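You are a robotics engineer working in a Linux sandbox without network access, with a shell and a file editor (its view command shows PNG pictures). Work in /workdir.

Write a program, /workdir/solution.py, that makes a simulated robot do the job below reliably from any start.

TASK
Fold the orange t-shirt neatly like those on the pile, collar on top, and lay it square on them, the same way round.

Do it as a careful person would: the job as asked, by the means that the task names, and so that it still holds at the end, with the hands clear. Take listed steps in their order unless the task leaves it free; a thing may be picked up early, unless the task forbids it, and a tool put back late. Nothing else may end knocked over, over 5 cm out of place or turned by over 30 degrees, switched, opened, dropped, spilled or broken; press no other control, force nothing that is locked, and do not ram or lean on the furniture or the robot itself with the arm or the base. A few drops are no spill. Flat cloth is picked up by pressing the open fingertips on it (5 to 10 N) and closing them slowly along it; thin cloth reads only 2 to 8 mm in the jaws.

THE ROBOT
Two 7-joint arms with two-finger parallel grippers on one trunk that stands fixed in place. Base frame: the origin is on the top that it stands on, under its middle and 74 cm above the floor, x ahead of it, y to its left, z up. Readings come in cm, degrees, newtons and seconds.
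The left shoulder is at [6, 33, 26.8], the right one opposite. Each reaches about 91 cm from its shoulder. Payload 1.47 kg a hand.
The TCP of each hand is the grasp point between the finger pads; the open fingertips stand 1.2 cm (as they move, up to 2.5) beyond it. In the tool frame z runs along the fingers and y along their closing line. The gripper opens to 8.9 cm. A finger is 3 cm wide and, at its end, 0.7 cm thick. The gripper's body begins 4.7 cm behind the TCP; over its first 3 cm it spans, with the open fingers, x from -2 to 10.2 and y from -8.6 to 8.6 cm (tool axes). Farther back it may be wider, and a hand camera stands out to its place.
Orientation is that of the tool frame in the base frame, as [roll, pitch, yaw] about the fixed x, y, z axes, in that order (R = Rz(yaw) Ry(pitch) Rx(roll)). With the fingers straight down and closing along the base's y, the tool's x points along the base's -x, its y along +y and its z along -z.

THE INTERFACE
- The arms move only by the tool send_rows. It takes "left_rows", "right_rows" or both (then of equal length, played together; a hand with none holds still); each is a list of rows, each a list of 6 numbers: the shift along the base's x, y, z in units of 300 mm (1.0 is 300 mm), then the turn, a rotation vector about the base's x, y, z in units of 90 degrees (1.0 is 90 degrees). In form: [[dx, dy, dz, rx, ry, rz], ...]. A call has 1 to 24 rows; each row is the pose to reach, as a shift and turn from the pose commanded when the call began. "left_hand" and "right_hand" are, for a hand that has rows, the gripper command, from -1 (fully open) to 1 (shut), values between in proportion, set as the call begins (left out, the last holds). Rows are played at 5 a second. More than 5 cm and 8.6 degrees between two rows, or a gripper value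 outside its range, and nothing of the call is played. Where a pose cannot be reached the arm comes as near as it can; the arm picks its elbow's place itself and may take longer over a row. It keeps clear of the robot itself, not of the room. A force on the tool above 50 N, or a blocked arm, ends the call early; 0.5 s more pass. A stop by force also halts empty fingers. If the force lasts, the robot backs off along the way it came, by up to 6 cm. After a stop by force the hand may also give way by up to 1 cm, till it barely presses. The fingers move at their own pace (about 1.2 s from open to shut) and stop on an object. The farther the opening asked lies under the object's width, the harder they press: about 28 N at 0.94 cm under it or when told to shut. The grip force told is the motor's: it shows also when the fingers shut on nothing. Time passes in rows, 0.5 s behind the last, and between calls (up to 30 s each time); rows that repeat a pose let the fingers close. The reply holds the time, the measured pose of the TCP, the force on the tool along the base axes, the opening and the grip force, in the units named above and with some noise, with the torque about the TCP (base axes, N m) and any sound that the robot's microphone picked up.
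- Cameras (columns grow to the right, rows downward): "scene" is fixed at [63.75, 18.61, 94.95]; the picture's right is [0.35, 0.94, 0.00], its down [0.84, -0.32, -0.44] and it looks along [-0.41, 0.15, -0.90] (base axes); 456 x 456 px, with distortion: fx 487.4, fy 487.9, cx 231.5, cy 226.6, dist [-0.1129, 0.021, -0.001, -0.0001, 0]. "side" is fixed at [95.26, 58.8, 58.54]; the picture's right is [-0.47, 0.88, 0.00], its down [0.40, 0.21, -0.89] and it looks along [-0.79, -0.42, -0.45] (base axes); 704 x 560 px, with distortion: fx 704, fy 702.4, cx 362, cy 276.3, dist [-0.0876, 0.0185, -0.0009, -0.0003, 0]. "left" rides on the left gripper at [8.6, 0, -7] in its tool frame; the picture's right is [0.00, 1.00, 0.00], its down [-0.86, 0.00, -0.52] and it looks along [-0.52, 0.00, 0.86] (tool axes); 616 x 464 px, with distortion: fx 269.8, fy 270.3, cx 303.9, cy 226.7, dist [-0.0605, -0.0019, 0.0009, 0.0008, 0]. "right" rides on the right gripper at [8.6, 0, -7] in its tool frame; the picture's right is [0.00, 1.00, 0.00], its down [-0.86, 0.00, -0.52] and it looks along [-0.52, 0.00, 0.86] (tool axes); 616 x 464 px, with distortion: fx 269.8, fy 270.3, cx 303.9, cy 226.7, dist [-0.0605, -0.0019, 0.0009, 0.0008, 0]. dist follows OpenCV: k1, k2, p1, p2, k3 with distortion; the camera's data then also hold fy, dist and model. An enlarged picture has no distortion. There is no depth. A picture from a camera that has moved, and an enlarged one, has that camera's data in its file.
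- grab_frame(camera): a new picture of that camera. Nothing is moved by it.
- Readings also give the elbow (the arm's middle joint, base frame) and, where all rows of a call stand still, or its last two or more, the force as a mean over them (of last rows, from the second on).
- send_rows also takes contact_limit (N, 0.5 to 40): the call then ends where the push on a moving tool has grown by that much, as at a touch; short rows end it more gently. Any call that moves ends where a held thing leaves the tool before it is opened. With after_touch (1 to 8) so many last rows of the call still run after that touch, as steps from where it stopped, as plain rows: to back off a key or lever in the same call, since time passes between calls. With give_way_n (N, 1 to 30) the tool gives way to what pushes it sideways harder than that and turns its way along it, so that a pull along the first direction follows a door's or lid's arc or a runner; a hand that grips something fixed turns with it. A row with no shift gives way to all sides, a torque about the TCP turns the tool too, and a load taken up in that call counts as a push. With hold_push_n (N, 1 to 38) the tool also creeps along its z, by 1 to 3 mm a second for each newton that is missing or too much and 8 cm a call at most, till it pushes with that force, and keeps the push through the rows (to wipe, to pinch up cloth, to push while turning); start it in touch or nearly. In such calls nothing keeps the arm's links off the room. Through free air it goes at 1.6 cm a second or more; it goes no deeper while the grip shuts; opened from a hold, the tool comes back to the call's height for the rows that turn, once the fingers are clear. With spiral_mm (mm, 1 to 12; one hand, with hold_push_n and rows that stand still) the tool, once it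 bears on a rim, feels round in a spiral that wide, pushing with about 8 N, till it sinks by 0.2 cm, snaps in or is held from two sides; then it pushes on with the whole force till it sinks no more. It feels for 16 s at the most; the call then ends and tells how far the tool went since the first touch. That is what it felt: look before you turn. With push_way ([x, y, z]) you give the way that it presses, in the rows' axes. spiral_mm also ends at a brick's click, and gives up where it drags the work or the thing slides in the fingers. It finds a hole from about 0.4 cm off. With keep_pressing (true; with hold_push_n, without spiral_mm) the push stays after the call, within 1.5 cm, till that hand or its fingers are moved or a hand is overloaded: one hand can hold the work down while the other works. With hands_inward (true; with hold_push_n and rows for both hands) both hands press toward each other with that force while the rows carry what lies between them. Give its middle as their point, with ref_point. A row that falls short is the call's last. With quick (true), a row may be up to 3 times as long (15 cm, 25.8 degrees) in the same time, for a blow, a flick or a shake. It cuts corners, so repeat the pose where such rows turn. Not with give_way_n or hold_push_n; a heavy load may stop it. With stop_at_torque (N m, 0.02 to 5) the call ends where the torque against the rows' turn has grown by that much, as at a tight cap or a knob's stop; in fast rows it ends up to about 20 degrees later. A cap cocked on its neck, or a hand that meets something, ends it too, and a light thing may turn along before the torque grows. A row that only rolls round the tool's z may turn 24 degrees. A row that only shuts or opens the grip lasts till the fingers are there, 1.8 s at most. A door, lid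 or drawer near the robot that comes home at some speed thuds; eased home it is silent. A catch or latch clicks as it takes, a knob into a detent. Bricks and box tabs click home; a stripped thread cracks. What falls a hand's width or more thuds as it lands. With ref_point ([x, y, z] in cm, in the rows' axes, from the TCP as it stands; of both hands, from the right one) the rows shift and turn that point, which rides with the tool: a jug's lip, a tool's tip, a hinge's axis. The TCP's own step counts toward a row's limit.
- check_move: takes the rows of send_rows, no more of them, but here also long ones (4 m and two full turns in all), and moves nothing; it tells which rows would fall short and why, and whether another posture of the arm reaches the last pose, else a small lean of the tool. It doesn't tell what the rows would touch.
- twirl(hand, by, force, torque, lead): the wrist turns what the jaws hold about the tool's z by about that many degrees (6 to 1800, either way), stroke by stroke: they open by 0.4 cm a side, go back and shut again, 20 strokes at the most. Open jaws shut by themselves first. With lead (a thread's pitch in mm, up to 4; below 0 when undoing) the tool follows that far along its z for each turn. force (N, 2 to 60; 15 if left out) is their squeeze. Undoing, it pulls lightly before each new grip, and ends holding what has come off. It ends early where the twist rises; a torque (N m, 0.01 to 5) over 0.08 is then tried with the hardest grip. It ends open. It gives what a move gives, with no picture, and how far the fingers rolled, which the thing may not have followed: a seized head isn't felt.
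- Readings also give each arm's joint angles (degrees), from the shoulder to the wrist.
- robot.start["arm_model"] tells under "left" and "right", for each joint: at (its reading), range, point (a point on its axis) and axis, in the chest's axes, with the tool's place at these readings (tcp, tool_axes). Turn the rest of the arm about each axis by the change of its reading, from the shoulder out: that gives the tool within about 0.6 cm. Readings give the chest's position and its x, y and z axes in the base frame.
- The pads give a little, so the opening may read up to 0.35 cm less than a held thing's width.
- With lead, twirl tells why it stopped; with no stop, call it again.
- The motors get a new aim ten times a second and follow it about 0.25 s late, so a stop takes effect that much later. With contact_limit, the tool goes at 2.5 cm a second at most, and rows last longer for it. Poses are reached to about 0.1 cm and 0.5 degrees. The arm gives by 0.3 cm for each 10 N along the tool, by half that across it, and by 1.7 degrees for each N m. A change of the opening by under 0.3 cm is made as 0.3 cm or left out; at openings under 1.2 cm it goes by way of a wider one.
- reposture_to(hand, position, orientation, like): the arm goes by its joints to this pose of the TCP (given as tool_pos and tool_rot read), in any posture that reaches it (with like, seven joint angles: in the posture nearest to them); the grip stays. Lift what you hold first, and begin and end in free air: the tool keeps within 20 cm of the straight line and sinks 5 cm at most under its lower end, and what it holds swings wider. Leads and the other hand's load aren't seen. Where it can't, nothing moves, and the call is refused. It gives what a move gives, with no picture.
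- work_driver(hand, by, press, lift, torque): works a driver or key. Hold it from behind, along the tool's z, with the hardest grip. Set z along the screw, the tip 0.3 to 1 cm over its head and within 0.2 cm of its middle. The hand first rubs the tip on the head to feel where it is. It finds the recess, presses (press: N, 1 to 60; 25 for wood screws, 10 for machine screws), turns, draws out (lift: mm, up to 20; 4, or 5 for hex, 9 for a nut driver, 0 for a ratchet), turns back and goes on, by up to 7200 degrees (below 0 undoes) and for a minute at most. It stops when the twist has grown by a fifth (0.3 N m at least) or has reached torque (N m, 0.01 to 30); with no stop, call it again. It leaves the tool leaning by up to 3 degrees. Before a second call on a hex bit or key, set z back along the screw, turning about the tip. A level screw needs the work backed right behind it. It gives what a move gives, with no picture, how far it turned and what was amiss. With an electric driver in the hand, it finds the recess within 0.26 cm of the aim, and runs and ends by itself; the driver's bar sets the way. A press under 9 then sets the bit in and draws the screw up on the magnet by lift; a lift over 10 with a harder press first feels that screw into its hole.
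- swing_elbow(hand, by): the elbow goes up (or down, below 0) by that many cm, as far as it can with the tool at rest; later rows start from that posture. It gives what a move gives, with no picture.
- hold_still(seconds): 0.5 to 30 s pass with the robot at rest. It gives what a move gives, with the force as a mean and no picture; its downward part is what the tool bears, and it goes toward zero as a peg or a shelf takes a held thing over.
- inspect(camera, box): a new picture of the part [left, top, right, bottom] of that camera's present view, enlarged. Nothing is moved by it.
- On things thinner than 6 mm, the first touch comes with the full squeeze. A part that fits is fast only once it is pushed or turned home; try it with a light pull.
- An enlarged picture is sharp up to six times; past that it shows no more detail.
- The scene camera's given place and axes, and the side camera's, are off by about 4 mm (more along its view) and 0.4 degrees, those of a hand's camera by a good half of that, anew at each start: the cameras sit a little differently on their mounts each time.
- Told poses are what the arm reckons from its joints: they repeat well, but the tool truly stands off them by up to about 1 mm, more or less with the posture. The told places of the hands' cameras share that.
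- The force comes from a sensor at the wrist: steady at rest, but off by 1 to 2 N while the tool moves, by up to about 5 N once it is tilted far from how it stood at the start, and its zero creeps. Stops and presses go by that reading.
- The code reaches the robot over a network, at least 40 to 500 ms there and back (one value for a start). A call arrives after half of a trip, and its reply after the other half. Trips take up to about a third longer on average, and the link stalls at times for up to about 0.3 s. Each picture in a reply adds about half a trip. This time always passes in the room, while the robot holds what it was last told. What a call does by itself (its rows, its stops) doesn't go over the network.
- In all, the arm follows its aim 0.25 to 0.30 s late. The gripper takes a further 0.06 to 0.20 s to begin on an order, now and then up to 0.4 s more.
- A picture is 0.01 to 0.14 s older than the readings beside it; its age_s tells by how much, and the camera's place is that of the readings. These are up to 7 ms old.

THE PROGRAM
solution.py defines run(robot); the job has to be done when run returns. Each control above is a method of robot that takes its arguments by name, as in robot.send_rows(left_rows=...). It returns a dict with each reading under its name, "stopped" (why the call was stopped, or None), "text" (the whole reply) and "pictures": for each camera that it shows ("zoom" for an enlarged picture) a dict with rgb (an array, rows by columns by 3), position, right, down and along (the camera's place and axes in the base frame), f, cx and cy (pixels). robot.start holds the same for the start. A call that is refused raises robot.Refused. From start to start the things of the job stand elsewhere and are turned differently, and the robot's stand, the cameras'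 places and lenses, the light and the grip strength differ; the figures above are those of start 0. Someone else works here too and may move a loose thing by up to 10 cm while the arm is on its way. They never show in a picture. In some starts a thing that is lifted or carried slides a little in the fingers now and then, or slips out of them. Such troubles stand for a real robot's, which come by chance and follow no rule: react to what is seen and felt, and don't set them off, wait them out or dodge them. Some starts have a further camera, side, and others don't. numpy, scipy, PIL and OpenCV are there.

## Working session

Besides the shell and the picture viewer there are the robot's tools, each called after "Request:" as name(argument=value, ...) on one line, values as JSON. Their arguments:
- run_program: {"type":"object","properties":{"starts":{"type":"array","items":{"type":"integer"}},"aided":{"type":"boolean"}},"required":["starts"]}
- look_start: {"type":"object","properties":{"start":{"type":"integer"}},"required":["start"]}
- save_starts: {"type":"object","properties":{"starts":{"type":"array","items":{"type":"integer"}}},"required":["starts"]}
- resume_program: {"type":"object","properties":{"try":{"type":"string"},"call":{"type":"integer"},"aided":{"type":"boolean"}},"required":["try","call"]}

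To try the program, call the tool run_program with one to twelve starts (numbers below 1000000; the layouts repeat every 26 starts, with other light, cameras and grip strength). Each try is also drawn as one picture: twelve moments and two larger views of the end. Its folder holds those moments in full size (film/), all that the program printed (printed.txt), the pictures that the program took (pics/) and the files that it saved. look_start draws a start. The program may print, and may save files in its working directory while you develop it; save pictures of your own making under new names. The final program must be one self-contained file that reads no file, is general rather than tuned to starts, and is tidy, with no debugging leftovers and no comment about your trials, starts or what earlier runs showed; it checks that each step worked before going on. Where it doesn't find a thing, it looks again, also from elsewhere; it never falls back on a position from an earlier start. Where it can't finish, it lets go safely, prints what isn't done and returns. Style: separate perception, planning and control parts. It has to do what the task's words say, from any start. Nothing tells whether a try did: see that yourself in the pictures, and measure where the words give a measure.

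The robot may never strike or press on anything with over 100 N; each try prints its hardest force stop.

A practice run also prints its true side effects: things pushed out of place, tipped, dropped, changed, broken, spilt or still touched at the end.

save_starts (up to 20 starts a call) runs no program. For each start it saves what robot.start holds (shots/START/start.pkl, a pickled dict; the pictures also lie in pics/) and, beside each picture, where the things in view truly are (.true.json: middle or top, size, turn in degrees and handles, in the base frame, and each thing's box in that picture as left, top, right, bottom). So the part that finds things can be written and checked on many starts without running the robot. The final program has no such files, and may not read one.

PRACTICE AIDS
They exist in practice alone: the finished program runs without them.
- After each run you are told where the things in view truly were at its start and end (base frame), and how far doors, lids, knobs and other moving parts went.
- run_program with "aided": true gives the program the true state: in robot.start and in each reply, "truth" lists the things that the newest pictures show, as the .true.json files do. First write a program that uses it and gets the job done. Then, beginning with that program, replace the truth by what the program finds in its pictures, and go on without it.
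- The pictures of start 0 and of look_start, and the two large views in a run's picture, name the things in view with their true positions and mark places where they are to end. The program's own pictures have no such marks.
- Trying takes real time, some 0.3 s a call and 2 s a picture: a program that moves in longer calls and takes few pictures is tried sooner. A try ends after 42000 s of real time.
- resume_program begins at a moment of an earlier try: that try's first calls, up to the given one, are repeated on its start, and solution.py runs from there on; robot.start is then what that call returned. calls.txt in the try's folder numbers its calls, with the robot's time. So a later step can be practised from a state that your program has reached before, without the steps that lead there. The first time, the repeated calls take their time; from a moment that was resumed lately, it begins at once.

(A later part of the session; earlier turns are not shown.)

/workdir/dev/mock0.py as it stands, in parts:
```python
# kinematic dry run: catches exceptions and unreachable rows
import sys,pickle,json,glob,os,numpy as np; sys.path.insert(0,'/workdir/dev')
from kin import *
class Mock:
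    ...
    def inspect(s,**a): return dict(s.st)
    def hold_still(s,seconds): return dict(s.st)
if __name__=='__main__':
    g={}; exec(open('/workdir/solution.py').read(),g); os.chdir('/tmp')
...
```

View /workdir/out/a.png

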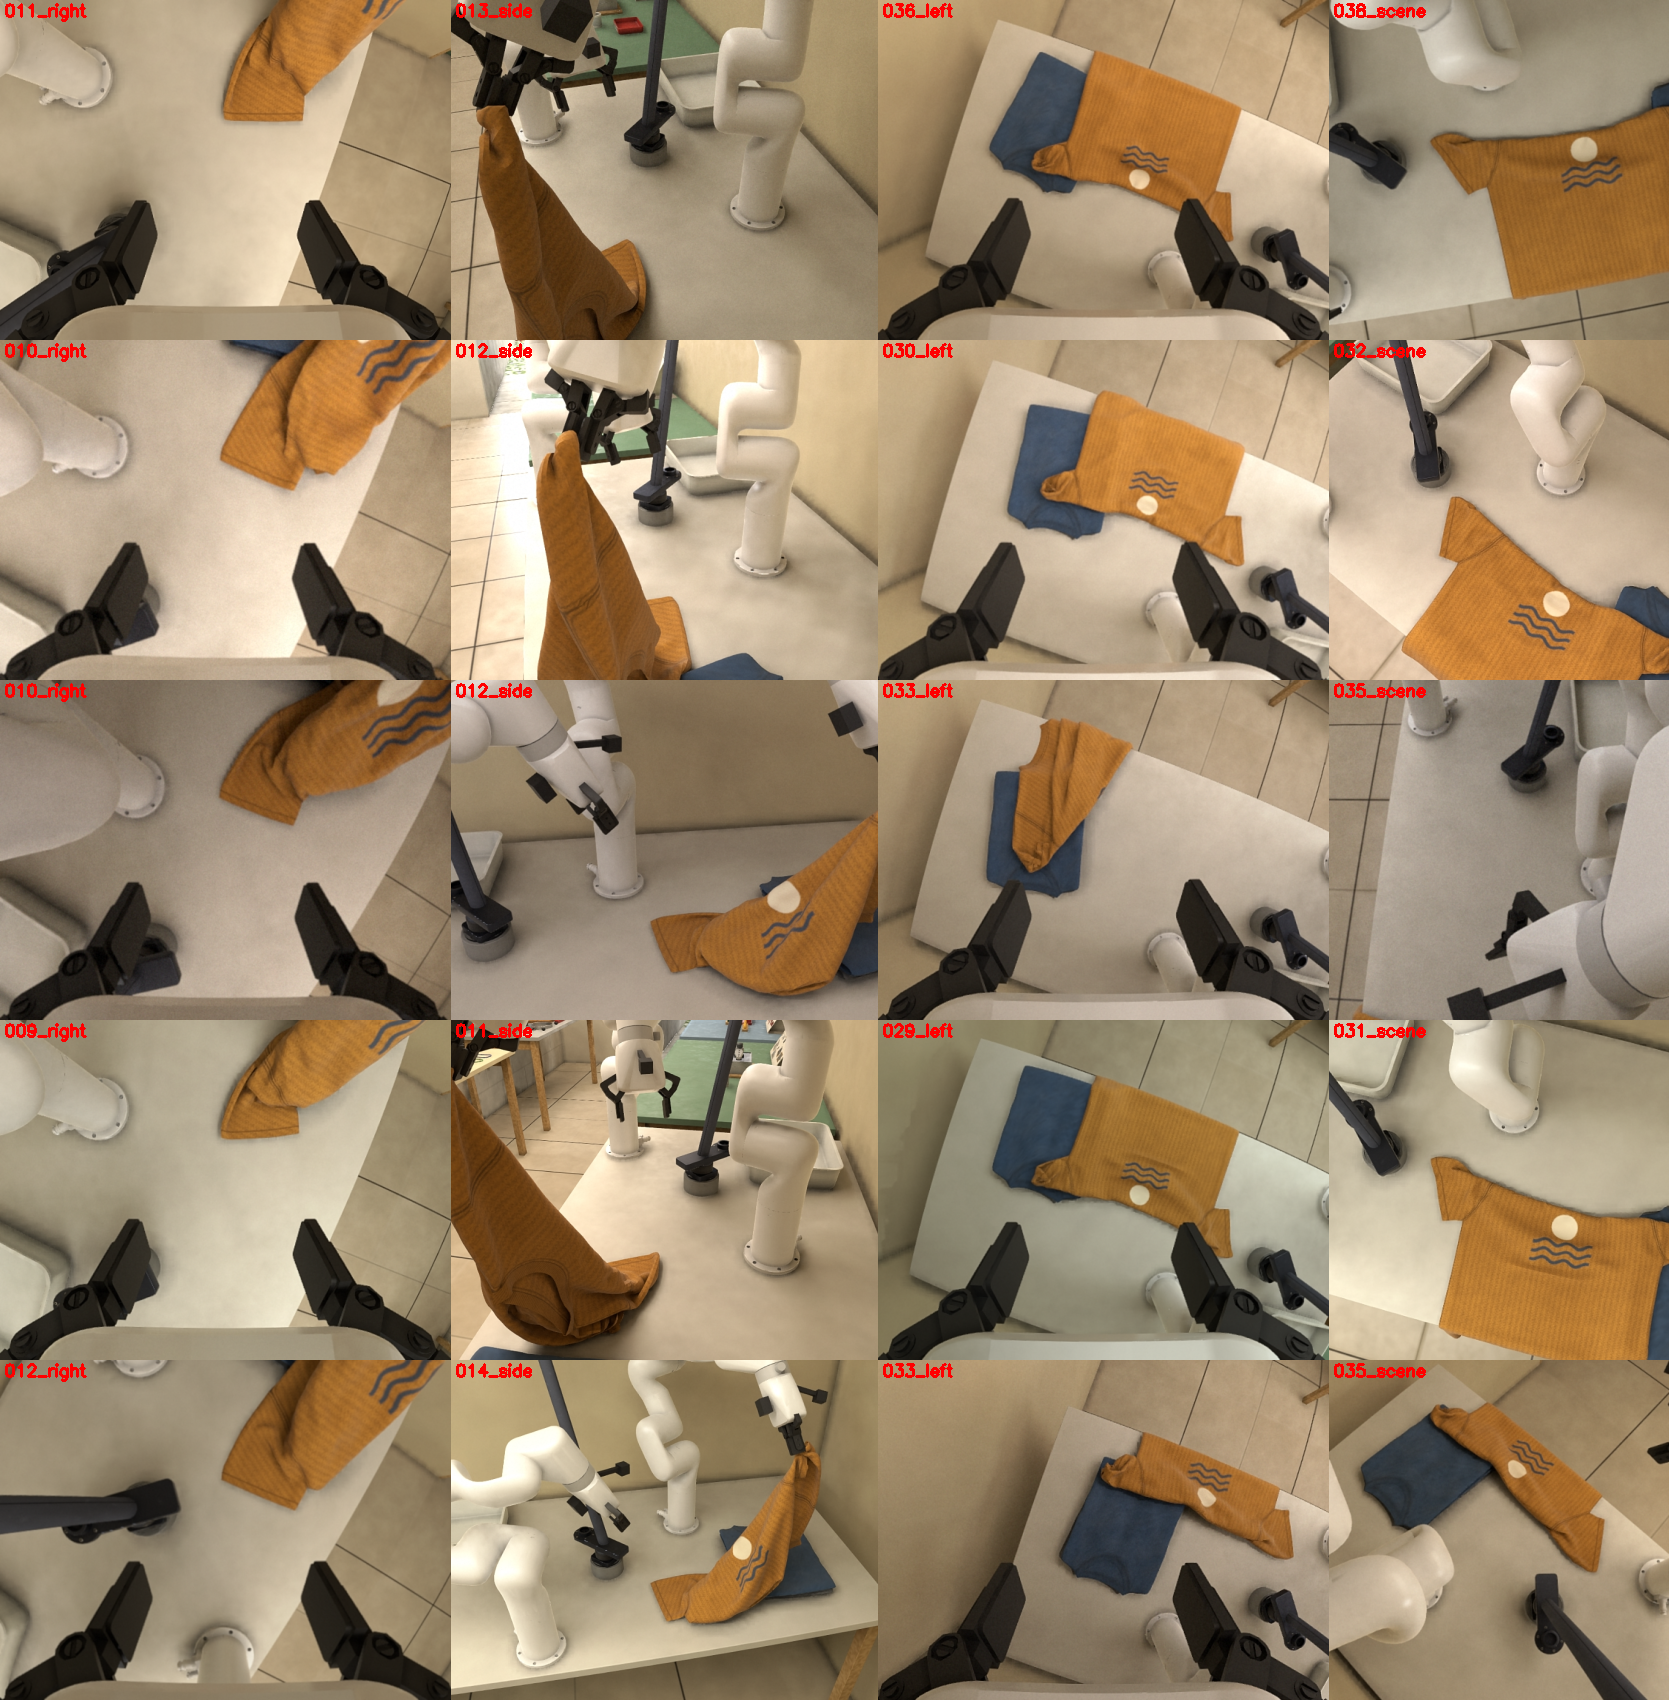

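View /workdir/out/a.png

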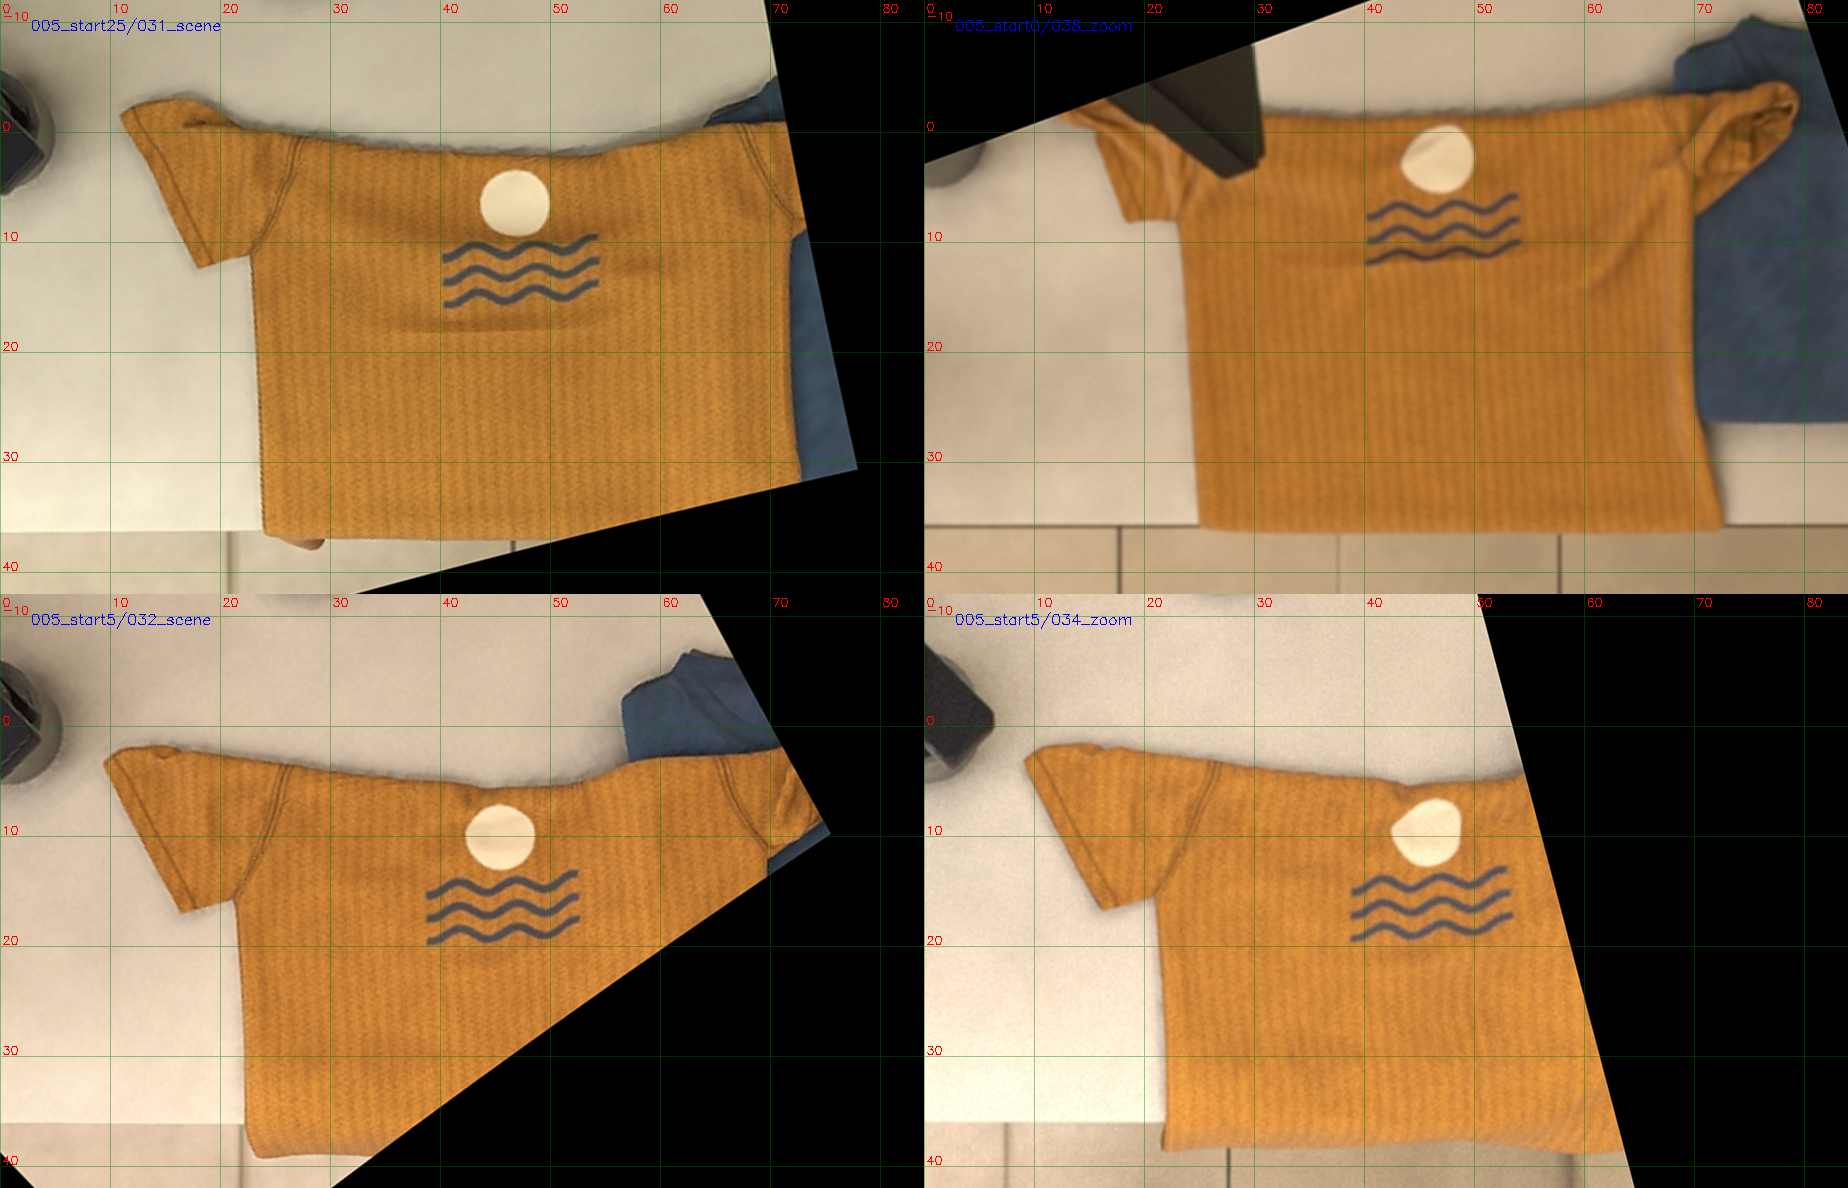

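```bash
cd /workdir; cat > dev/jit.py <<'E'
"""Tiny Python-subset -> x86-64 compiler. Floats are 4-lane float32 (scalars broadcast), ints are int64."""
import ast,inspect,ctypes,mmap,struct,textwrap,numpy as np
IR=[0,1,6,7,8,9,10,11]
class C:
    def __init__(s,fn):
        t=ast.parse(textwrap.dedent(inspect.getsource(fn))).body[0]
        s.b=bytearray(); s.var={}; s.n=0; s.con={}; s.lab={}; s.fix=[]; s.nl=0; s.loops=[]; s.args=[]
        for a in t.args.args:
            k=ast.unparse(a.annotation).strip("'"); s.args.append(k); s.slot(a.arg,{'float':'f','int':'i'}.get(k,k))
        s.e(0x53,0x48,0x89,0xfb); s.end=s.new()
        for st in t.body: s.stmt(st)
        s.mark(s.end); s.e(0x5b,0xc3)
        for p,l in s.fix: s.b[p:p+4]=struct.pack('<i',s.lab[l]-p-4)
        s.mem=mmap.mmap(-1,len(s.b)+64,prot=7); s.mem.write(bytes(s.b))
        s.f=ctypes.CFUNCTYPE(ctypes.c_int64,ctypes.c_void_p)(ctypes.addressof(ctypes.c_char.from_buffer(s.mem)))
        raw=np.zeros(s.n*4+8,np.float32); o=(-raw.ctypes.data%16)//4; s.F=raw[o:o+s.n*4].reshape(-1,4); s.I=s.F.view(np.int64); s.p=s.F.ctypes.data
        for v,i in s.con.items():
            if v=='abs': s.F.view(np.uint32)[i//16]=0x7fffffff
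            else: s.F[i//16]=v
    def bind(s,*a):
        for i,(k,v) in enumerate(zip(s.args,a)):
            if k=='float': s.F[i]=v
            elif k=='int': s.I[i,0]=v
            else:
                assert v.dtype==(np.int32 if k=='I' else np.float32) and v.flags.c_contiguous,(i,k,v.dtype); s.I[i,0]=v.ctypes.data
    def __call__(s,*a):
        assert len(a)==len(s.args); s.bind(*a); return s.f(s.p)
    def e(s,*b): s.b+=bytes(b)
    def slot(s,n,t):
        if n not in s.var: s.var[n]=(s.n*16,t); s.n+=1
        assert s.var[n][1]==t,(n,t); return s.var[n][0]
    def const(s,v):
        if v not in s.con: s.con[v]=s.n*16; s.n+=1
        return ('m',3,s.con[v])
    def new(s): s.nl+=1; return s.nl
    def mark(s,l): s.lab[l]=len(s.b)
    def jmp(s,l,cc=None):
        s.e(0xe9) if cc is None else s.e(0x0f,0x80+cc)
        s.fix.append((len(s.b),l)); s.e(0,0,0,0)
    def op(s,pre,opc,r,rm,w=0,imm=b''):
        s.b+=bytes(pre); base=rm if isinstance(rm,int) else rm[1]
        rex=0x40|w<<3|(r>>3)<<2|base>>3
        if rex!=0x40: s.e(rex)
        s.b+=bytes(opc)
        if isinstance(rm,int): s.e(0xc0|(r&7)<<3|rm&7)
        else: s.e(0x80|(r&7)<<3|base&7); s.b+=struct.pack('<i',rm[2])
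        s.b+=imm
    def ty(s,n):
        if isinstance(n,ast.Constant): return 'i' if isinstance(n.value,int) else 'f'
        if isinstance(n,ast.Name): return s.var[n.id][1]
        if isinstance(n,ast.Subscript): return 'i' if s.var[n.value.id][1]=='I' else 'f'
        if isinstance(n,ast.Attribute): return 'f'
        if isinstance(n,ast.UnaryOp): return s.ty(n.operand)
        if isinstance(n,ast.BinOp): return 'i' if s.ty(n.left)==s.ty(n.right)=='i' and not isinstance(n.op,ast.Div) else 'f'
        if isinstance(n,ast.Call):
            if n.func.id=='int': return 'i'
            if n.func.id in('min','max') and all(s.ty(a)=='i' for a in n.args): return 'i'
            return 'f'
    def addr(s,n,i):
        o,t=s.var[n.value.id]; sh=4 if t=='V' else 2; ix=n.slice; d=0
        if isinstance(ix,ast.BinOp) and isinstance(ix.op,ast.Add) and isinstance(ix.right,ast.Constant): d=ix.right.value; ix=ix.left
        s.iex(ix,i,14); s.op([],[0xc1],4,IR[i],1,bytes([sh])); s.op([],[0x03],IR[i],('m',3,o),1); return ('m',IR[i],d<<sh)
    def irm(s,n,i,x):
        if isinstance(n,ast.Name): return ('m',3,s.var[n.id][0])
        s.iex(n,i,x); return IR[i]
    def iex(s,n,i,x):
        r=IR[i]; assert s.ty(n)=='i',ast.unparse(n)
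        if isinstance(n,ast.Constant): s.op([],[0xc7],0,r,1,struct.pack('<i',n.value))
        elif isinstance(n,ast.Name): s.op([],[0x8b],r,('m',3,s.var[n.id][0]),1)
        elif isinstance(n,ast.Subscript): s.op([],[0x63],r,s.addr(n,i),1)
        elif isinstance(n,ast.UnaryOp): s.iex(n.operand,i,x); s.op([],[0xf7],3,r,1)
        elif isinstance(n,ast.BinOp):
            s.iex(n.left,i,x); o={ast.Add:[3],ast.Sub:[0x2b],ast.Mult:[0x0f,0xaf],ast.BitAnd:[0x23],ast.BitXor:[0x33]}[type(n.op)]; s.op([],o,r,s.irm(n.right,i+1,x),1)
        elif n.func.id=='int':
            s.fex(n.args[0],x,i); s.op([0x66],[0x0f,0x3a,0x08],x,x,0,b'\x09'); s.op([0xf3],[0x0f,0x2c],r,x,1)
        else:
            s.iex(n.args[0],i,x); s.iex(n.args[1],i+1,x); s.op([],[0x3b],r,IR[i+1],1); s.op([],[0x0f,0x4f if n.func.id=='min' else 0x4c],r,IR[i+1],1)
    def frm(s,n,x,i):
        if isinstance(n,ast.Constant): return s.const(float(n.value))
        if isinstance(n,ast.Name) and s.ty(n)=='f': return ('m',3,s.var[n.id][0])
        s.fex(n,x,i); return x
    def shuf(s,x,k): s.op([],[0x0f,0xc6],x,x,0,bytes([k]))
    def fex(s,n,x,i):
        P=lambda o,a,b:s.op([],[0x0f,o],a,b)
        if isinstance(n,ast.Constant) or isinstance(n,ast.Name) and s.ty(n)=='f': P(0x28,x,s.frm(n,x,i))
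        elif s.ty(n)=='i': s.iex(n,i,x); P(0x57,x,x); s.op([0xf3],[0x0f,0x2a],x,IR[i],1); s.shuf(x,0)
        elif isinstance(n,ast.Subscript):
            a=s.addr(n,i)
            if s.var[n.value.id][1]=='V': P(0x10,x,a)
            else: s.op([0xf3],[0x0f,0x10],x,a); s.shuf(x,0)
        elif isinstance(n,ast.Attribute): s.fex(n.value,x,i); s.shuf(x,85*'xyzw'.index(n.attr))
        elif isinstance(n,ast.UnaryOp): s.fex(n.operand,x,i); P(0x59,x,s.const(-1.0))
        elif isinstance(n,ast.BinOp): s.fex(n.left,x,i); P({ast.Add:0x58,ast.Sub:0x5c,ast.Mult:0x59,ast.Div:0x5e}[type(n.op)],x,s.frm(n.right,x+1,i))
        else:
            f=n.func.id; a=n.args
            if f=='vec':
                P(0x57,x,x)
                for k,c in enumerate(a): s.fex(c,x+1,i); s.op([0x66],[0x0f,0x3a,0x0c],x,x+1,0,bytes([1<<k]))
                return
            s.fex(a[0],x,i)
            if f=='sqrt': P(0x51,x,x)
            elif f=='float': pass
            elif f=='abs': P(0x54,x,s.const('abs'))
            elif f in('min','max'): P(0x5d if f=='min' else 0x5f,x,s.frm(a[1],x+1,i))
            elif f=='dot':
                P(0x59,x,s.frm(a[1],x+1,i)); P(0x28,x+1,x); s.shuf(x+1,0xb1); P(0x58,x,x+1); P(0x28,x+1,x); s.shuf(x+1,0x4e); P(0x58,x,x+1)
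            elif f=='cross':
                s.fex(a[1],x+1,i); P(0x28,x+2,x); s.shuf(x+2,0xc9); P(0x59,x+2,x+1); s.shuf(x+1,0xc9); P(0x59,x,x+1); P(0x5c,x,x+2); s.shuf(x,0xc9)
            else: raise ValueError(f)
    def cond(s,n,no):
        if isinstance(n,ast.BoolOp):
            if isinstance(n.op,ast.And):
                for v in n.values: s.cond(v,no)
            else:
                yes=s.new()
                for v in n.values[:-1]: nx=s.new(); s.cond(v,nx); s.jmp(yes); s.mark(nx)
                s.cond(n.values[-1],no); s.mark(yes)
            return
        a,b,o=n.left,n.comparators[0],type(n.ops[0])
        if s.ty(a)==s.ty(b)=='i':
            s.iex(a,0,0); s.op([],[0x3b],0,s.irm(b,1,0),1); s.jmp(no,{ast.Lt:0xd,ast.LtE:0xf,ast.Gt:0xe,ast.GtE:0xc,ast.Eq:5,ast.NotEq:4}[o])
        else:
            s.fex(a,0,0); s.op([],[0x0f,0x2f],0,s.frm(b,1,0)); s.jmp(no,{ast.Lt:3,ast.LtE:7,ast.Gt:6,ast.GtE:2,ast.Eq:5,ast.NotEq:4}[o])
    def stmt(s,n):
        if isinstance(n,ast.AugAssign): n=ast.Assign([n.target],ast.BinOp(n.target,n.op,n.value))
        if isinstance(n,ast.Assign):
            t=n.targets[0]; k=s.ty(n.value)
            if isinstance(t,ast.Name):
                if t.id in s.var: k=s.var[t.id][1]
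                if k=='i': s.iex(n.value,0,0); s.op([],[0x89],0,('m',3,s.slot(t.id,k)),1)
                else: s.fex(n.value,0,0); s.op([],[0x0f,0x29],0,('m',3,s.slot(t.id,k)))
            else:
                k=s.var[t.value.id][1]
                if k=='I': s.iex(n.value,0,0); s.op([],[0x89],0,s.addr(t,1))
                else: s.fex(n.value,0,0); s.op([] if k=='V' else [0xf3],[0x0f,0x11],0,s.addr(t,0))
        elif isinstance(n,ast.If):
            no,end=s.new(),s.new(); s.cond(n.test,no)
            for b in n.body: s.stmt(b)
            if n.orelse: s.jmp(end)
            s.mark(no)
            for b in n.orelse: s.stmt(b)
            s.mark(end)
        elif isinstance(n,ast.For):
            a=n.iter.args; lo,hi=(ast.Constant(0),a[0]) if len(a)==1 else a[:2]; hn=ast.Name(f'_h{s.new()}')
            s.stmt(ast.Assign([n.target],lo)); s.stmt(ast.Assign([hn],hi)); top,nx,end=s.new(),s.new(),s.new()
            s.mark(top); s.cond(ast.Compare(n.target,[ast.Lt()],[hn]),end); s.loops.append((nx,end))
            for b in n.body: s.stmt(b)
            s.loops.pop(); s.mark(nx); s.op([],[0xff],0,('m',3,s.var[n.target.id][0]),1); s.jmp(top); s.mark(end)
        elif isinstance(n,ast.Continue): s.jmp(s.loops[-1][0])
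        elif isinstance(n,ast.Break): s.jmp(s.loops[-1][1])
        elif isinstance(n,ast.Return): s.iex(n.value,0,0); s.jmp(s.end)
        elif not isinstance(n,(ast.Expr,ast.Pass)): raise ValueError(ast.dump(n))
jit=C
E
cat > dev/cloth.py <<'E'
import numpy as np,sys
sys.path.insert(0,'/workdir/dev')
from jit import jit
from scipy.spatial import Delaunay
import cv2
K=64
@jit
def rebuild(X:'V',n:int,T:'I',nt:int,rad:float,head:'I',nxt:'I',cell:'I',cnt:'I',L:'I',S:'F',cnt0:'I',L0:'I',S0:'F',X0:'V'):
    for i in range(8192): head[i]=-1
    for i in range(n):
        p=X[i]*0.45; c=int(p.x)*73856+int(p.y)*1934+int(p.z)*83; c=(int(p.x)*461+int(p.y)*31+int(p.z)*2477)&8191
        nxt[i]=head[c]; head[c]=i; cnt[i]=0; X0[i]=X[i]; cell[i]=-1
    for t in range(nt):
        ia=T[3*t]; ib=T[3*t+1]; ic=T[3*t+2]; a=X[ia]; b=X[ib]; cc=X[ic]
        lo=(min(min(a,b),cc)-rad)*0.45; hi=(max(max(a,b),cc)+rad)*0.45
        e1=b-a; e2=cc-a; N=cross(e1,e2); nn=dot(N,N)+1e-9; g1=cross(e2,N)/nn; g2=cross(N,e1)/nn; N=N/sqrt(nn); g0=-g1-g2
        m0=-rad*0.8*sqrt(dot(g0,g0)); m1=-rad*0.8*sqrt(dot(g1,g1)); m2=-rad*0.8*sqrt(dot(g2,g2))
        for x in range(int(lo.x),int(hi.x)+1):
            for y in range(int(lo.y),int(hi.y)+1):
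                for z in range(int(lo.z),int(hi.z)+1):
                    i=head[(x*461+y*31+z*2477)&8191]
                    for _ in range(1000):
                        if i<0: break
                        j=i; i=nxt[i]; r=X[j]-a; d=dot(r,N)
                        if abs(d)>rad: continue
                        b1=dot(r,g1); b2=dot(r,g2)
                        if b1<m1 or b2<m2 or 1.0-b1-b2<m0 or j==ia or j==ib or j==ic or cell[j]==t or cnt[j]>=64: continue
                        cell[j]=t; sg=1.0
                        if d<0.0: sg=-1.0
                        for k in range(j*64,j*64+cnt0[j]):
                            if L0[k]==t:
                                sg=S0[k]; break
                        k=j*64+cnt[j]; L[k]=t; S[k]=sg; cnt[j]+=1
@jit
def steps(ns:int,X:'V',P:'V',V:'V',W:'F',n:int,E:'I',R:'F',ne:int,B:'I',BK:'F',nb:int,Fb:'V',T:'I',nt:int,TG:'V',cnt:'I',L:'I',S:'F',X0:'V',G:'V',BX:'V',nbx:int,dt:float,h:float,mu:float,damp:float,lim:float,air:float,bf:float,TH:'F'):
    for st in range(ns):
        if (st&1)==0:
            for i in range(n): Fb[i]=vec(0.0,0.0,0.0)
            for k in range(nb):
                i0=B[4*k]; i1=B[4*k+1]; i2=B[4*k+2]; i3=B[4*k+3]
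                x0=X[i0]; e=X[i1]-x0; a=X[i2]-x0; b=X[i3]-x0
                n1=cross(e,a); n2=cross(b,e); q1=dot(n1,n1)+1e-6; q2=dot(n2,n2)+1e-6; ee=dot(e,e); le=sqrt(ee); iq=1.0/sqrt(q1*q2)
                c=dot(n1,n2)*iq; sn=dot(cross(n2,n1),e)*iq/le
                ac=abs(c); th=sqrt(max(1.0-ac,0.0))*(1.5707288+ac*(ac*(0.074261-0.0187293*ac)-0.2121144))
                if c<0.0: th=3.14159265-th
                if sn<0.0: th=-th
                if ac>0.97 and c>0.0: th=sn
                ts=TH[k]; ts=min(max(ts,th-bf),th+bf); TH[k]=ts
                f=-BK[k]*(th+2.0*(th-ts))*le; u1=n1*(f/q1); u2=n2*(f/q2); t1=dot(a,e)/ee; t2=dot(b,e)/ee
                if c<-0.995:
                    u1=u1*0.0; u2=u2*0.0
                w=u1*t1+u2*t2
                Fb[i2]+=u1; Fb[i3]+=u2; Fb[i1]-=w; Fb[i0]-=u1+u2-w
        for i in range(n):
            x=X[i]; P[i]=x
            if W[i]>0.0:
                v=V[i]; v=v+(Fb[i]*W[i]+vec(0.0,0.0,-981.0)-v*(damp+air*sqrt(dot(v,v))))*dt; X[i]=x+v*dt
            else: X[i]=x+G[i]*dt
        for it in range(2):
            for k in range(ne):
                i0=E[2*k]; i1=E[2*k+1]; w0=W[i0]; w1=W[i1]; a=X[i0]; b=X[i1]; e=b-a
                le=sqrt(dot(e,e))+1e-9; f=(le-R[2*k])*R[2*k+1]/(le*(w0+w1+1e-9)); e=e*f
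                X[i0]=a+e*w0; X[i1]=b-e*w1
        for t in range(nt):
            a=X[T[3*t]]; e1=X[T[3*t+1]]-a; e2=X[T[3*t+2]]-a; N=cross(e1,e2); q1=1.0/(dot(N,N)+1e-9)
            TG[4*t]=N*sqrt(q1); TG[4*t+1]=cross(e2,N)*q1; TG[4*t+2]=cross(N,e1)*q1; TG[4*t+3]=a
        for i in range(n):
            x=X[i]
            for k in range(i*64,i*64+cnt[i]):
                t=4*L[k]; r=x-TG[t+3]; N=TG[t]; d=dot(r,N)*S[k]
                if d>h: continue
                b1=dot(r,TG[t+1]); b2=dot(r,TG[t+2]); b0=1.0-b1-b2
                if min(min(b1,b2),b0)<-0.06 or d<-0.6:
                    if d<0.0 and (min(min(b1,b2),b0)<-0.2 or d<-0.6): S[k]=-S[k]
                    continue
                t=3*L[k]; i0=T[t]; i1=T[t+1]; i2=T[t+2]; y=X[i0]*b0+X[i1]*b1+X[i2]*b2; N=N*S[k]; d=min(h-dot(x-y,N),0.03)
                if d<=0.0: continue
                r=x-P[i]-(y-P[i0]*b0-P[i1]*b1-P[i2]*b2); r=r-N*dot(r,N); le=sqrt(dot(r,r))+1e-12
                w0=W[i0]*b0; w1=W[i1]*b1; w2=W[i2]*b2; e=(N*d-r*min(1.0,mu*d/le))/(W[i]+w0*b0+w1*b1+w2*b2+0.05)
                x+=e*W[i]; X[i0]-=e*w0; X[i1]-=e*w1; X[i2]-=e*w2
            X[i]=x
        mv=0.0
        for i in range(n):
            x=X[i]
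            if W[i]>0.0:
                for k in range(nbx):
                    r=x-BX[7*k]; m=BX[7*k+5]
                    if dot(r,r)>m.z: continue
                    a=vec(dot(r,BX[7*k+1]),dot(r,BX[7*k+2]),dot(r,BX[7*k+3])); b=BX[7*k+4]; e=a-min(max(a,-b),b); le=sqrt(dot(e,e))
                    if le<m.x and le>1e-6:
                        N=(BX[7*k+1]*e.x+BX[7*k+2]*e.y+BX[7*k+3]*e.z)/le; d=min(m.x-le,0.15)
                        r=x-P[i]-BX[7*k+6]*dt; r=r-N*dot(r,N); le=sqrt(dot(r,r))+1e-12; x+=N*d-r*min(1.0,m.y*d/le)
                X[i]=x
            V[i]=(x-P[i])/dt; r=x-X0[i]; mv=max(mv,dot(r,r))
        for k in range(nbx): BX[7*k]+=BX[7*k+6]*dt
        if mv>lim*lim and (st&1)==1: return st+1
    return ns
@jit
def raster(Q:'V',T:'I',nt:int,w:int,hh:int,Z:'F',ID:'I',BC:'V'):
    for t in range(nt):
        a=Q[T[3*t]]; b=Q[T[3*t+1]]; c=Q[T[3*t+2]]; lo=min(min(a,b),c); hi=max(max(a,b),c)
        if lo.z<=0.0: continue
        e=b-a; f=c-a; ar=e.x*f.y-e.y*f.x
        if abs(ar)<1e-6: continue
        for y in range(max(0,int(lo.y)),min(hh,int(hi.y)+2)):
            for x in range(max(0,int(lo.x)),min(w,int(hi.x)+2)):
                px=x-a.x; py=y-a.y; b1=(px*f.y-py*f.x)/ar; b2=(e.x*py-e.y*px)/ar; b0=1.0-b1-b2
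                if min(min(b1,b2),b0)<-0.001: continue
                z=a.z*b0+b.z*b1+c.z*b2; k=y*w+x
                if z>Z[k]:
                    Z[k]=z; ID[k]=t; BC[k]=vec(b0*a.z,b1*b.z,b2*c.z)/z
def v4(a): a=np.asarray(a,np.float32); return np.ascontiguousarray(np.concatenate([a,np.zeros(a.shape[:-1]+(1,),np.float32)],-1))
# pattern: x across (wearer's left +), y from the high shoulder point downward
HW,LEN=23.9,64.5
TIP,LOW,PIT,HPS,SH=(35.8,12.0),(28.7,25.8),(HW,24.6),(8.7,0.0),(20.5,4.6)
def neck(depth,n): a=np.linspace(0,np.pi,n); return np.c_[-HPS[0]*np.cos(a),depth*np.sin(a)**.85]
def shirt(sp=2.1,seed=0):
    def seg(a,b): n=max(1,round(np.hypot(a[0]-b[0],a[1]-b[1])/sp)); return np.linspace(a,b,n+1)
    rng=np.random.default_rng(seed); verts=[];key={};tris=[];lay=[]
    for layer,depth in((1,7.5),(-1,2.2)):
        ring=[];sewn=[]
        def add(P,s):
            for k,p in enumerate(P[:-1]): ring.append(p); sewn.append(s or k==0)
        m=lambda p:(-p[0],p[1])
        add(neck(depth,13 if depth>4 else 10),False)
        for a,b,s in((HPS,SH,1),(SH,TIP,1),(TIP,LOW,0),(LOW,PIT,1),(PIT,(HW,LEN),1),((HW,LEN),(-HW,LEN),0),((-HW,LEN),m(PIT),1),(m(PIT),m(LOW),1),(m(LOW),m(TIP),0),(m(TIP),m(SH),1),(m(SH),m(HPS),1)): add(seg(a,b),s)
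        ring=np.array(ring); cn=ring.astype(np.float32)
        g=[(x+(j%2)*sp/2,y) for j,y in enumerate(np.arange(LEN-sp*.9,0,-sp*.89)) for x in np.arange(-20*sp,20*sp,sp)]; g=np.array(g)+rng.normal(0,.17,(len(g),2))
        g=np.array([p for p in g if cv2.pointPolygonTest(cn,tuple(map(float,p)),True)>sp*.55]); P=np.vstack([ring,g])
        for it in range(4):
            D=Delaunay(P).simplices; D=np.array([t for t in D if cv2.pointPolygonTest(cn,tuple(map(float,P[t].mean(0))),True)>.15])
            if it==3: break
            acc=np.zeros_like(P); c=np.zeros(len(P))
            for a in range(3): np.add.at(acc,D[:,a],P[D].mean(1)); np.add.at(c,D[:,a],1)
            near=np.array([i>=len(ring) and cv2.pointPolygonTest(cn,tuple(map(float,P[i])),True)<sp*1.8 for i in range(len(P))]); P[near]=(acc/c[:,None])[near]
        idx=[]
        for i,p in enumerate(P):
            s=i<len(ring) and sewn[i]; k=(round(p[0],2),round(p[1],2)) if s else (layer,i,0)
            if k not in key: key[k]=len(verts); verts.append([p[0],p[1],0 if s else layer])
            idx.append(key[k])
        e1=P[D[:,1]]-P[D[:,0]]; e2=P[D[:,2]]-P[D[:,0]]; fl=(e1[:,0]*e2[:,1]-e1[:,1]*e2[:,0])*layer>0; D[fl]=D[fl][:,::-1]
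        tris+=np.array(idx)[D].tolist(); lay+=[layer]*len(D)
    return np.array(verts),np.array(tris,np.int32),np.array(lay)
class Cloth:
    def __init__(s,c=1.9,mu=.5,h=.22,dt=1e-3,damp=1.5,air=.02,bf=0.0,soft=.5,seed=0):
        s.U,s.T,s.lay=shirt(seed=seed); s.n=n=len(s.U); U=s.U[:,:2]; T=s.T; s.mu,s.h,s.dt,s.damp,s.air,s.bf=mu,h,dt,damp,air,bf
        e1=U[T[:,1]]-U[T[:,0]]; e2=U[T[:,2]]-U[T[:,0]]; A=np.abs(e1[:,0]*e2[:,1]-e1[:,1]*e2[:,0])/2
        m=np.zeros(n); np.add.at(m,T.ravel(),np.repeat(A/3,3)); m=np.maximum(m,.6*np.median(m)); m0=np.median(m); s.W0=(m0/m).astype(np.float32); s.W=s.W0.copy()
        ed={}
        for t,tri in enumerate(T):
            for a in range(3): i,j,k=tri[a],tri[(a+1)%3],tri[(a+2)%3]; ed.setdefault((min(i,j),max(i,j)),[]).append((t,i,j,k))
        E=np.array(list(ed)); E=E[np.random.default_rng(1).permutation(len(E))]; s.E=np.ascontiguousarray(E,np.int32)
        s.R=np.c_[np.linalg.norm(U[E[:,0]]-U[E[:,1]],axis=1),np.full(len(E),soft)].astype(np.float32); B=[];BK=[]
        for (i,j),f in ed.items():
            if len(f)==2 and s.lay[f[0][0]]==s.lay[f[1][0]]:
                B.append([f[0][1],f[0][2],f[0][3],f[1][3]]); BK.append(981*c**3*((U[i]-U[j])**2).sum()/(A[f[0][0]]+A[f[1][0]])/m0)
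        s.B=np.array(B,np.int32); s.BK=np.minimum(np.array(BK,np.float32),2*np.median(BK)).astype(np.float32); s.TH=np.zeros(len(B),np.float32)
        z=lambda k=n:np.zeros((k,4),np.float32); s.X,s.P,s.V,s.Fb,s.X0,s.G=z(),z(),z(),z(),z(),z(); s.TG=z(4*len(T))
        s.lists=[[np.zeros(n,np.int32),np.zeros(n*K,np.int32),np.zeros(n*K,np.float32)] for _ in(0,1)]; s.tmp=[np.zeros(8192,np.int32),np.zeros(n,np.int32),np.zeros(n,np.int32)]
        s.BX=z(7); s.nbx=0; s.since=1e9
    def boxes(s,bs):
        "(centre,axes,half,radius,mu,velocity): rounded boxes"
        s.BX=v4([r for c,R,hf,rad,mu,v in bs for r in(c,*np.asarray(R).T,hf,(rad,mu,(np.linalg.norm(hf)+rad)**2),v)]); s.nbx=len(bs)
    def run(s,t):
        ns=round(t/s.dt)
        while ns>0:
            if s.since>1e8 or np.abs(s.X-s.X0).max()>.2:
                s.lists.reverse(); rebuild(s.X,s.n,s.T,len(s.T),s.h+.55,*s.tmp,*s.lists[0],*s.lists[1],s.X0); s.since=0
            ns-=steps(ns,s.X,s.P,s.V,s.W,s.n,s.E,s.R,len(s.E),s.B,s.BK,len(s.B),s.Fb,s.T,len(s.T),s.TG,*s.lists[0],s.X0,s.G,s.BX,s.nbx,s.dt,s.h,s.mu,s.damp,.4,s.air,s.bf,s.TH)
    def at(s,x,y): return int(np.argmin((s.U[:,0]-x)**2+(s.U[:,1]-y)**2+.01*s.U[:,2]))
if __name__=='__main__':
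    import time
    c=Cloth(); print(c.n,len(c.T)); c.X[:,:3]=np.c_[c.U[:,0],-c.U[:,1],.4+.12*c.U[:,2]]
    c.boxes([((0,0,-5),np.eye(3),(200,200,3.1),2,.6,(0,0,0))])
    t=time.time(); c.run(.5); print(time.time()-t,c.X[:,2].min(),c.X[:,2].max(),np.abs(c.V).max(),c.lists[0][0].mean())
    i=np.argsort(np.hypot(c.U[:,0]-33,c.U[:,1]-13))[:5]; c.W[i]=0; c.G[i,2]=30
    for k in range(6): t=time.time(); c.run(.5); print(time.time()-t,c.X[:,2].min(),c.X[:,2].max(),np.abs(c.V).max(),c.lists[0][0].mean(),(np.linalg.norm(c.X[c.E[:,0]]-c.X[c.E[:,1]],axis=1)/c.R[:,0]).max())
E
python3 dev/cloth.py
```

```text
1657 3223
0.23458623886108398 0.099999666 0.40776807 0.56988 5.428485214242607
0.30625414848327637 0.099999666 15.3185835 31.353949 5.371152685576343 1.1021726
0.2850203514099121 0.099999666 30.339743 30.311583 5.269161134580568 1.1245791
0.3214430809020996 0.099999666 45.3184 51.54037 4.80205190102595 1.1621746
0.34395861625671387 0.09999967 60.355484 71.77353 3.9981894990947495 1.2063863
0.35351991653442383 0.09999988 75.35053 56.844707 3.8111044055522028 1.2172073
0.344818115234375 13.176619 90.35241 37.86087 4.017501508750755 1.2146341
```

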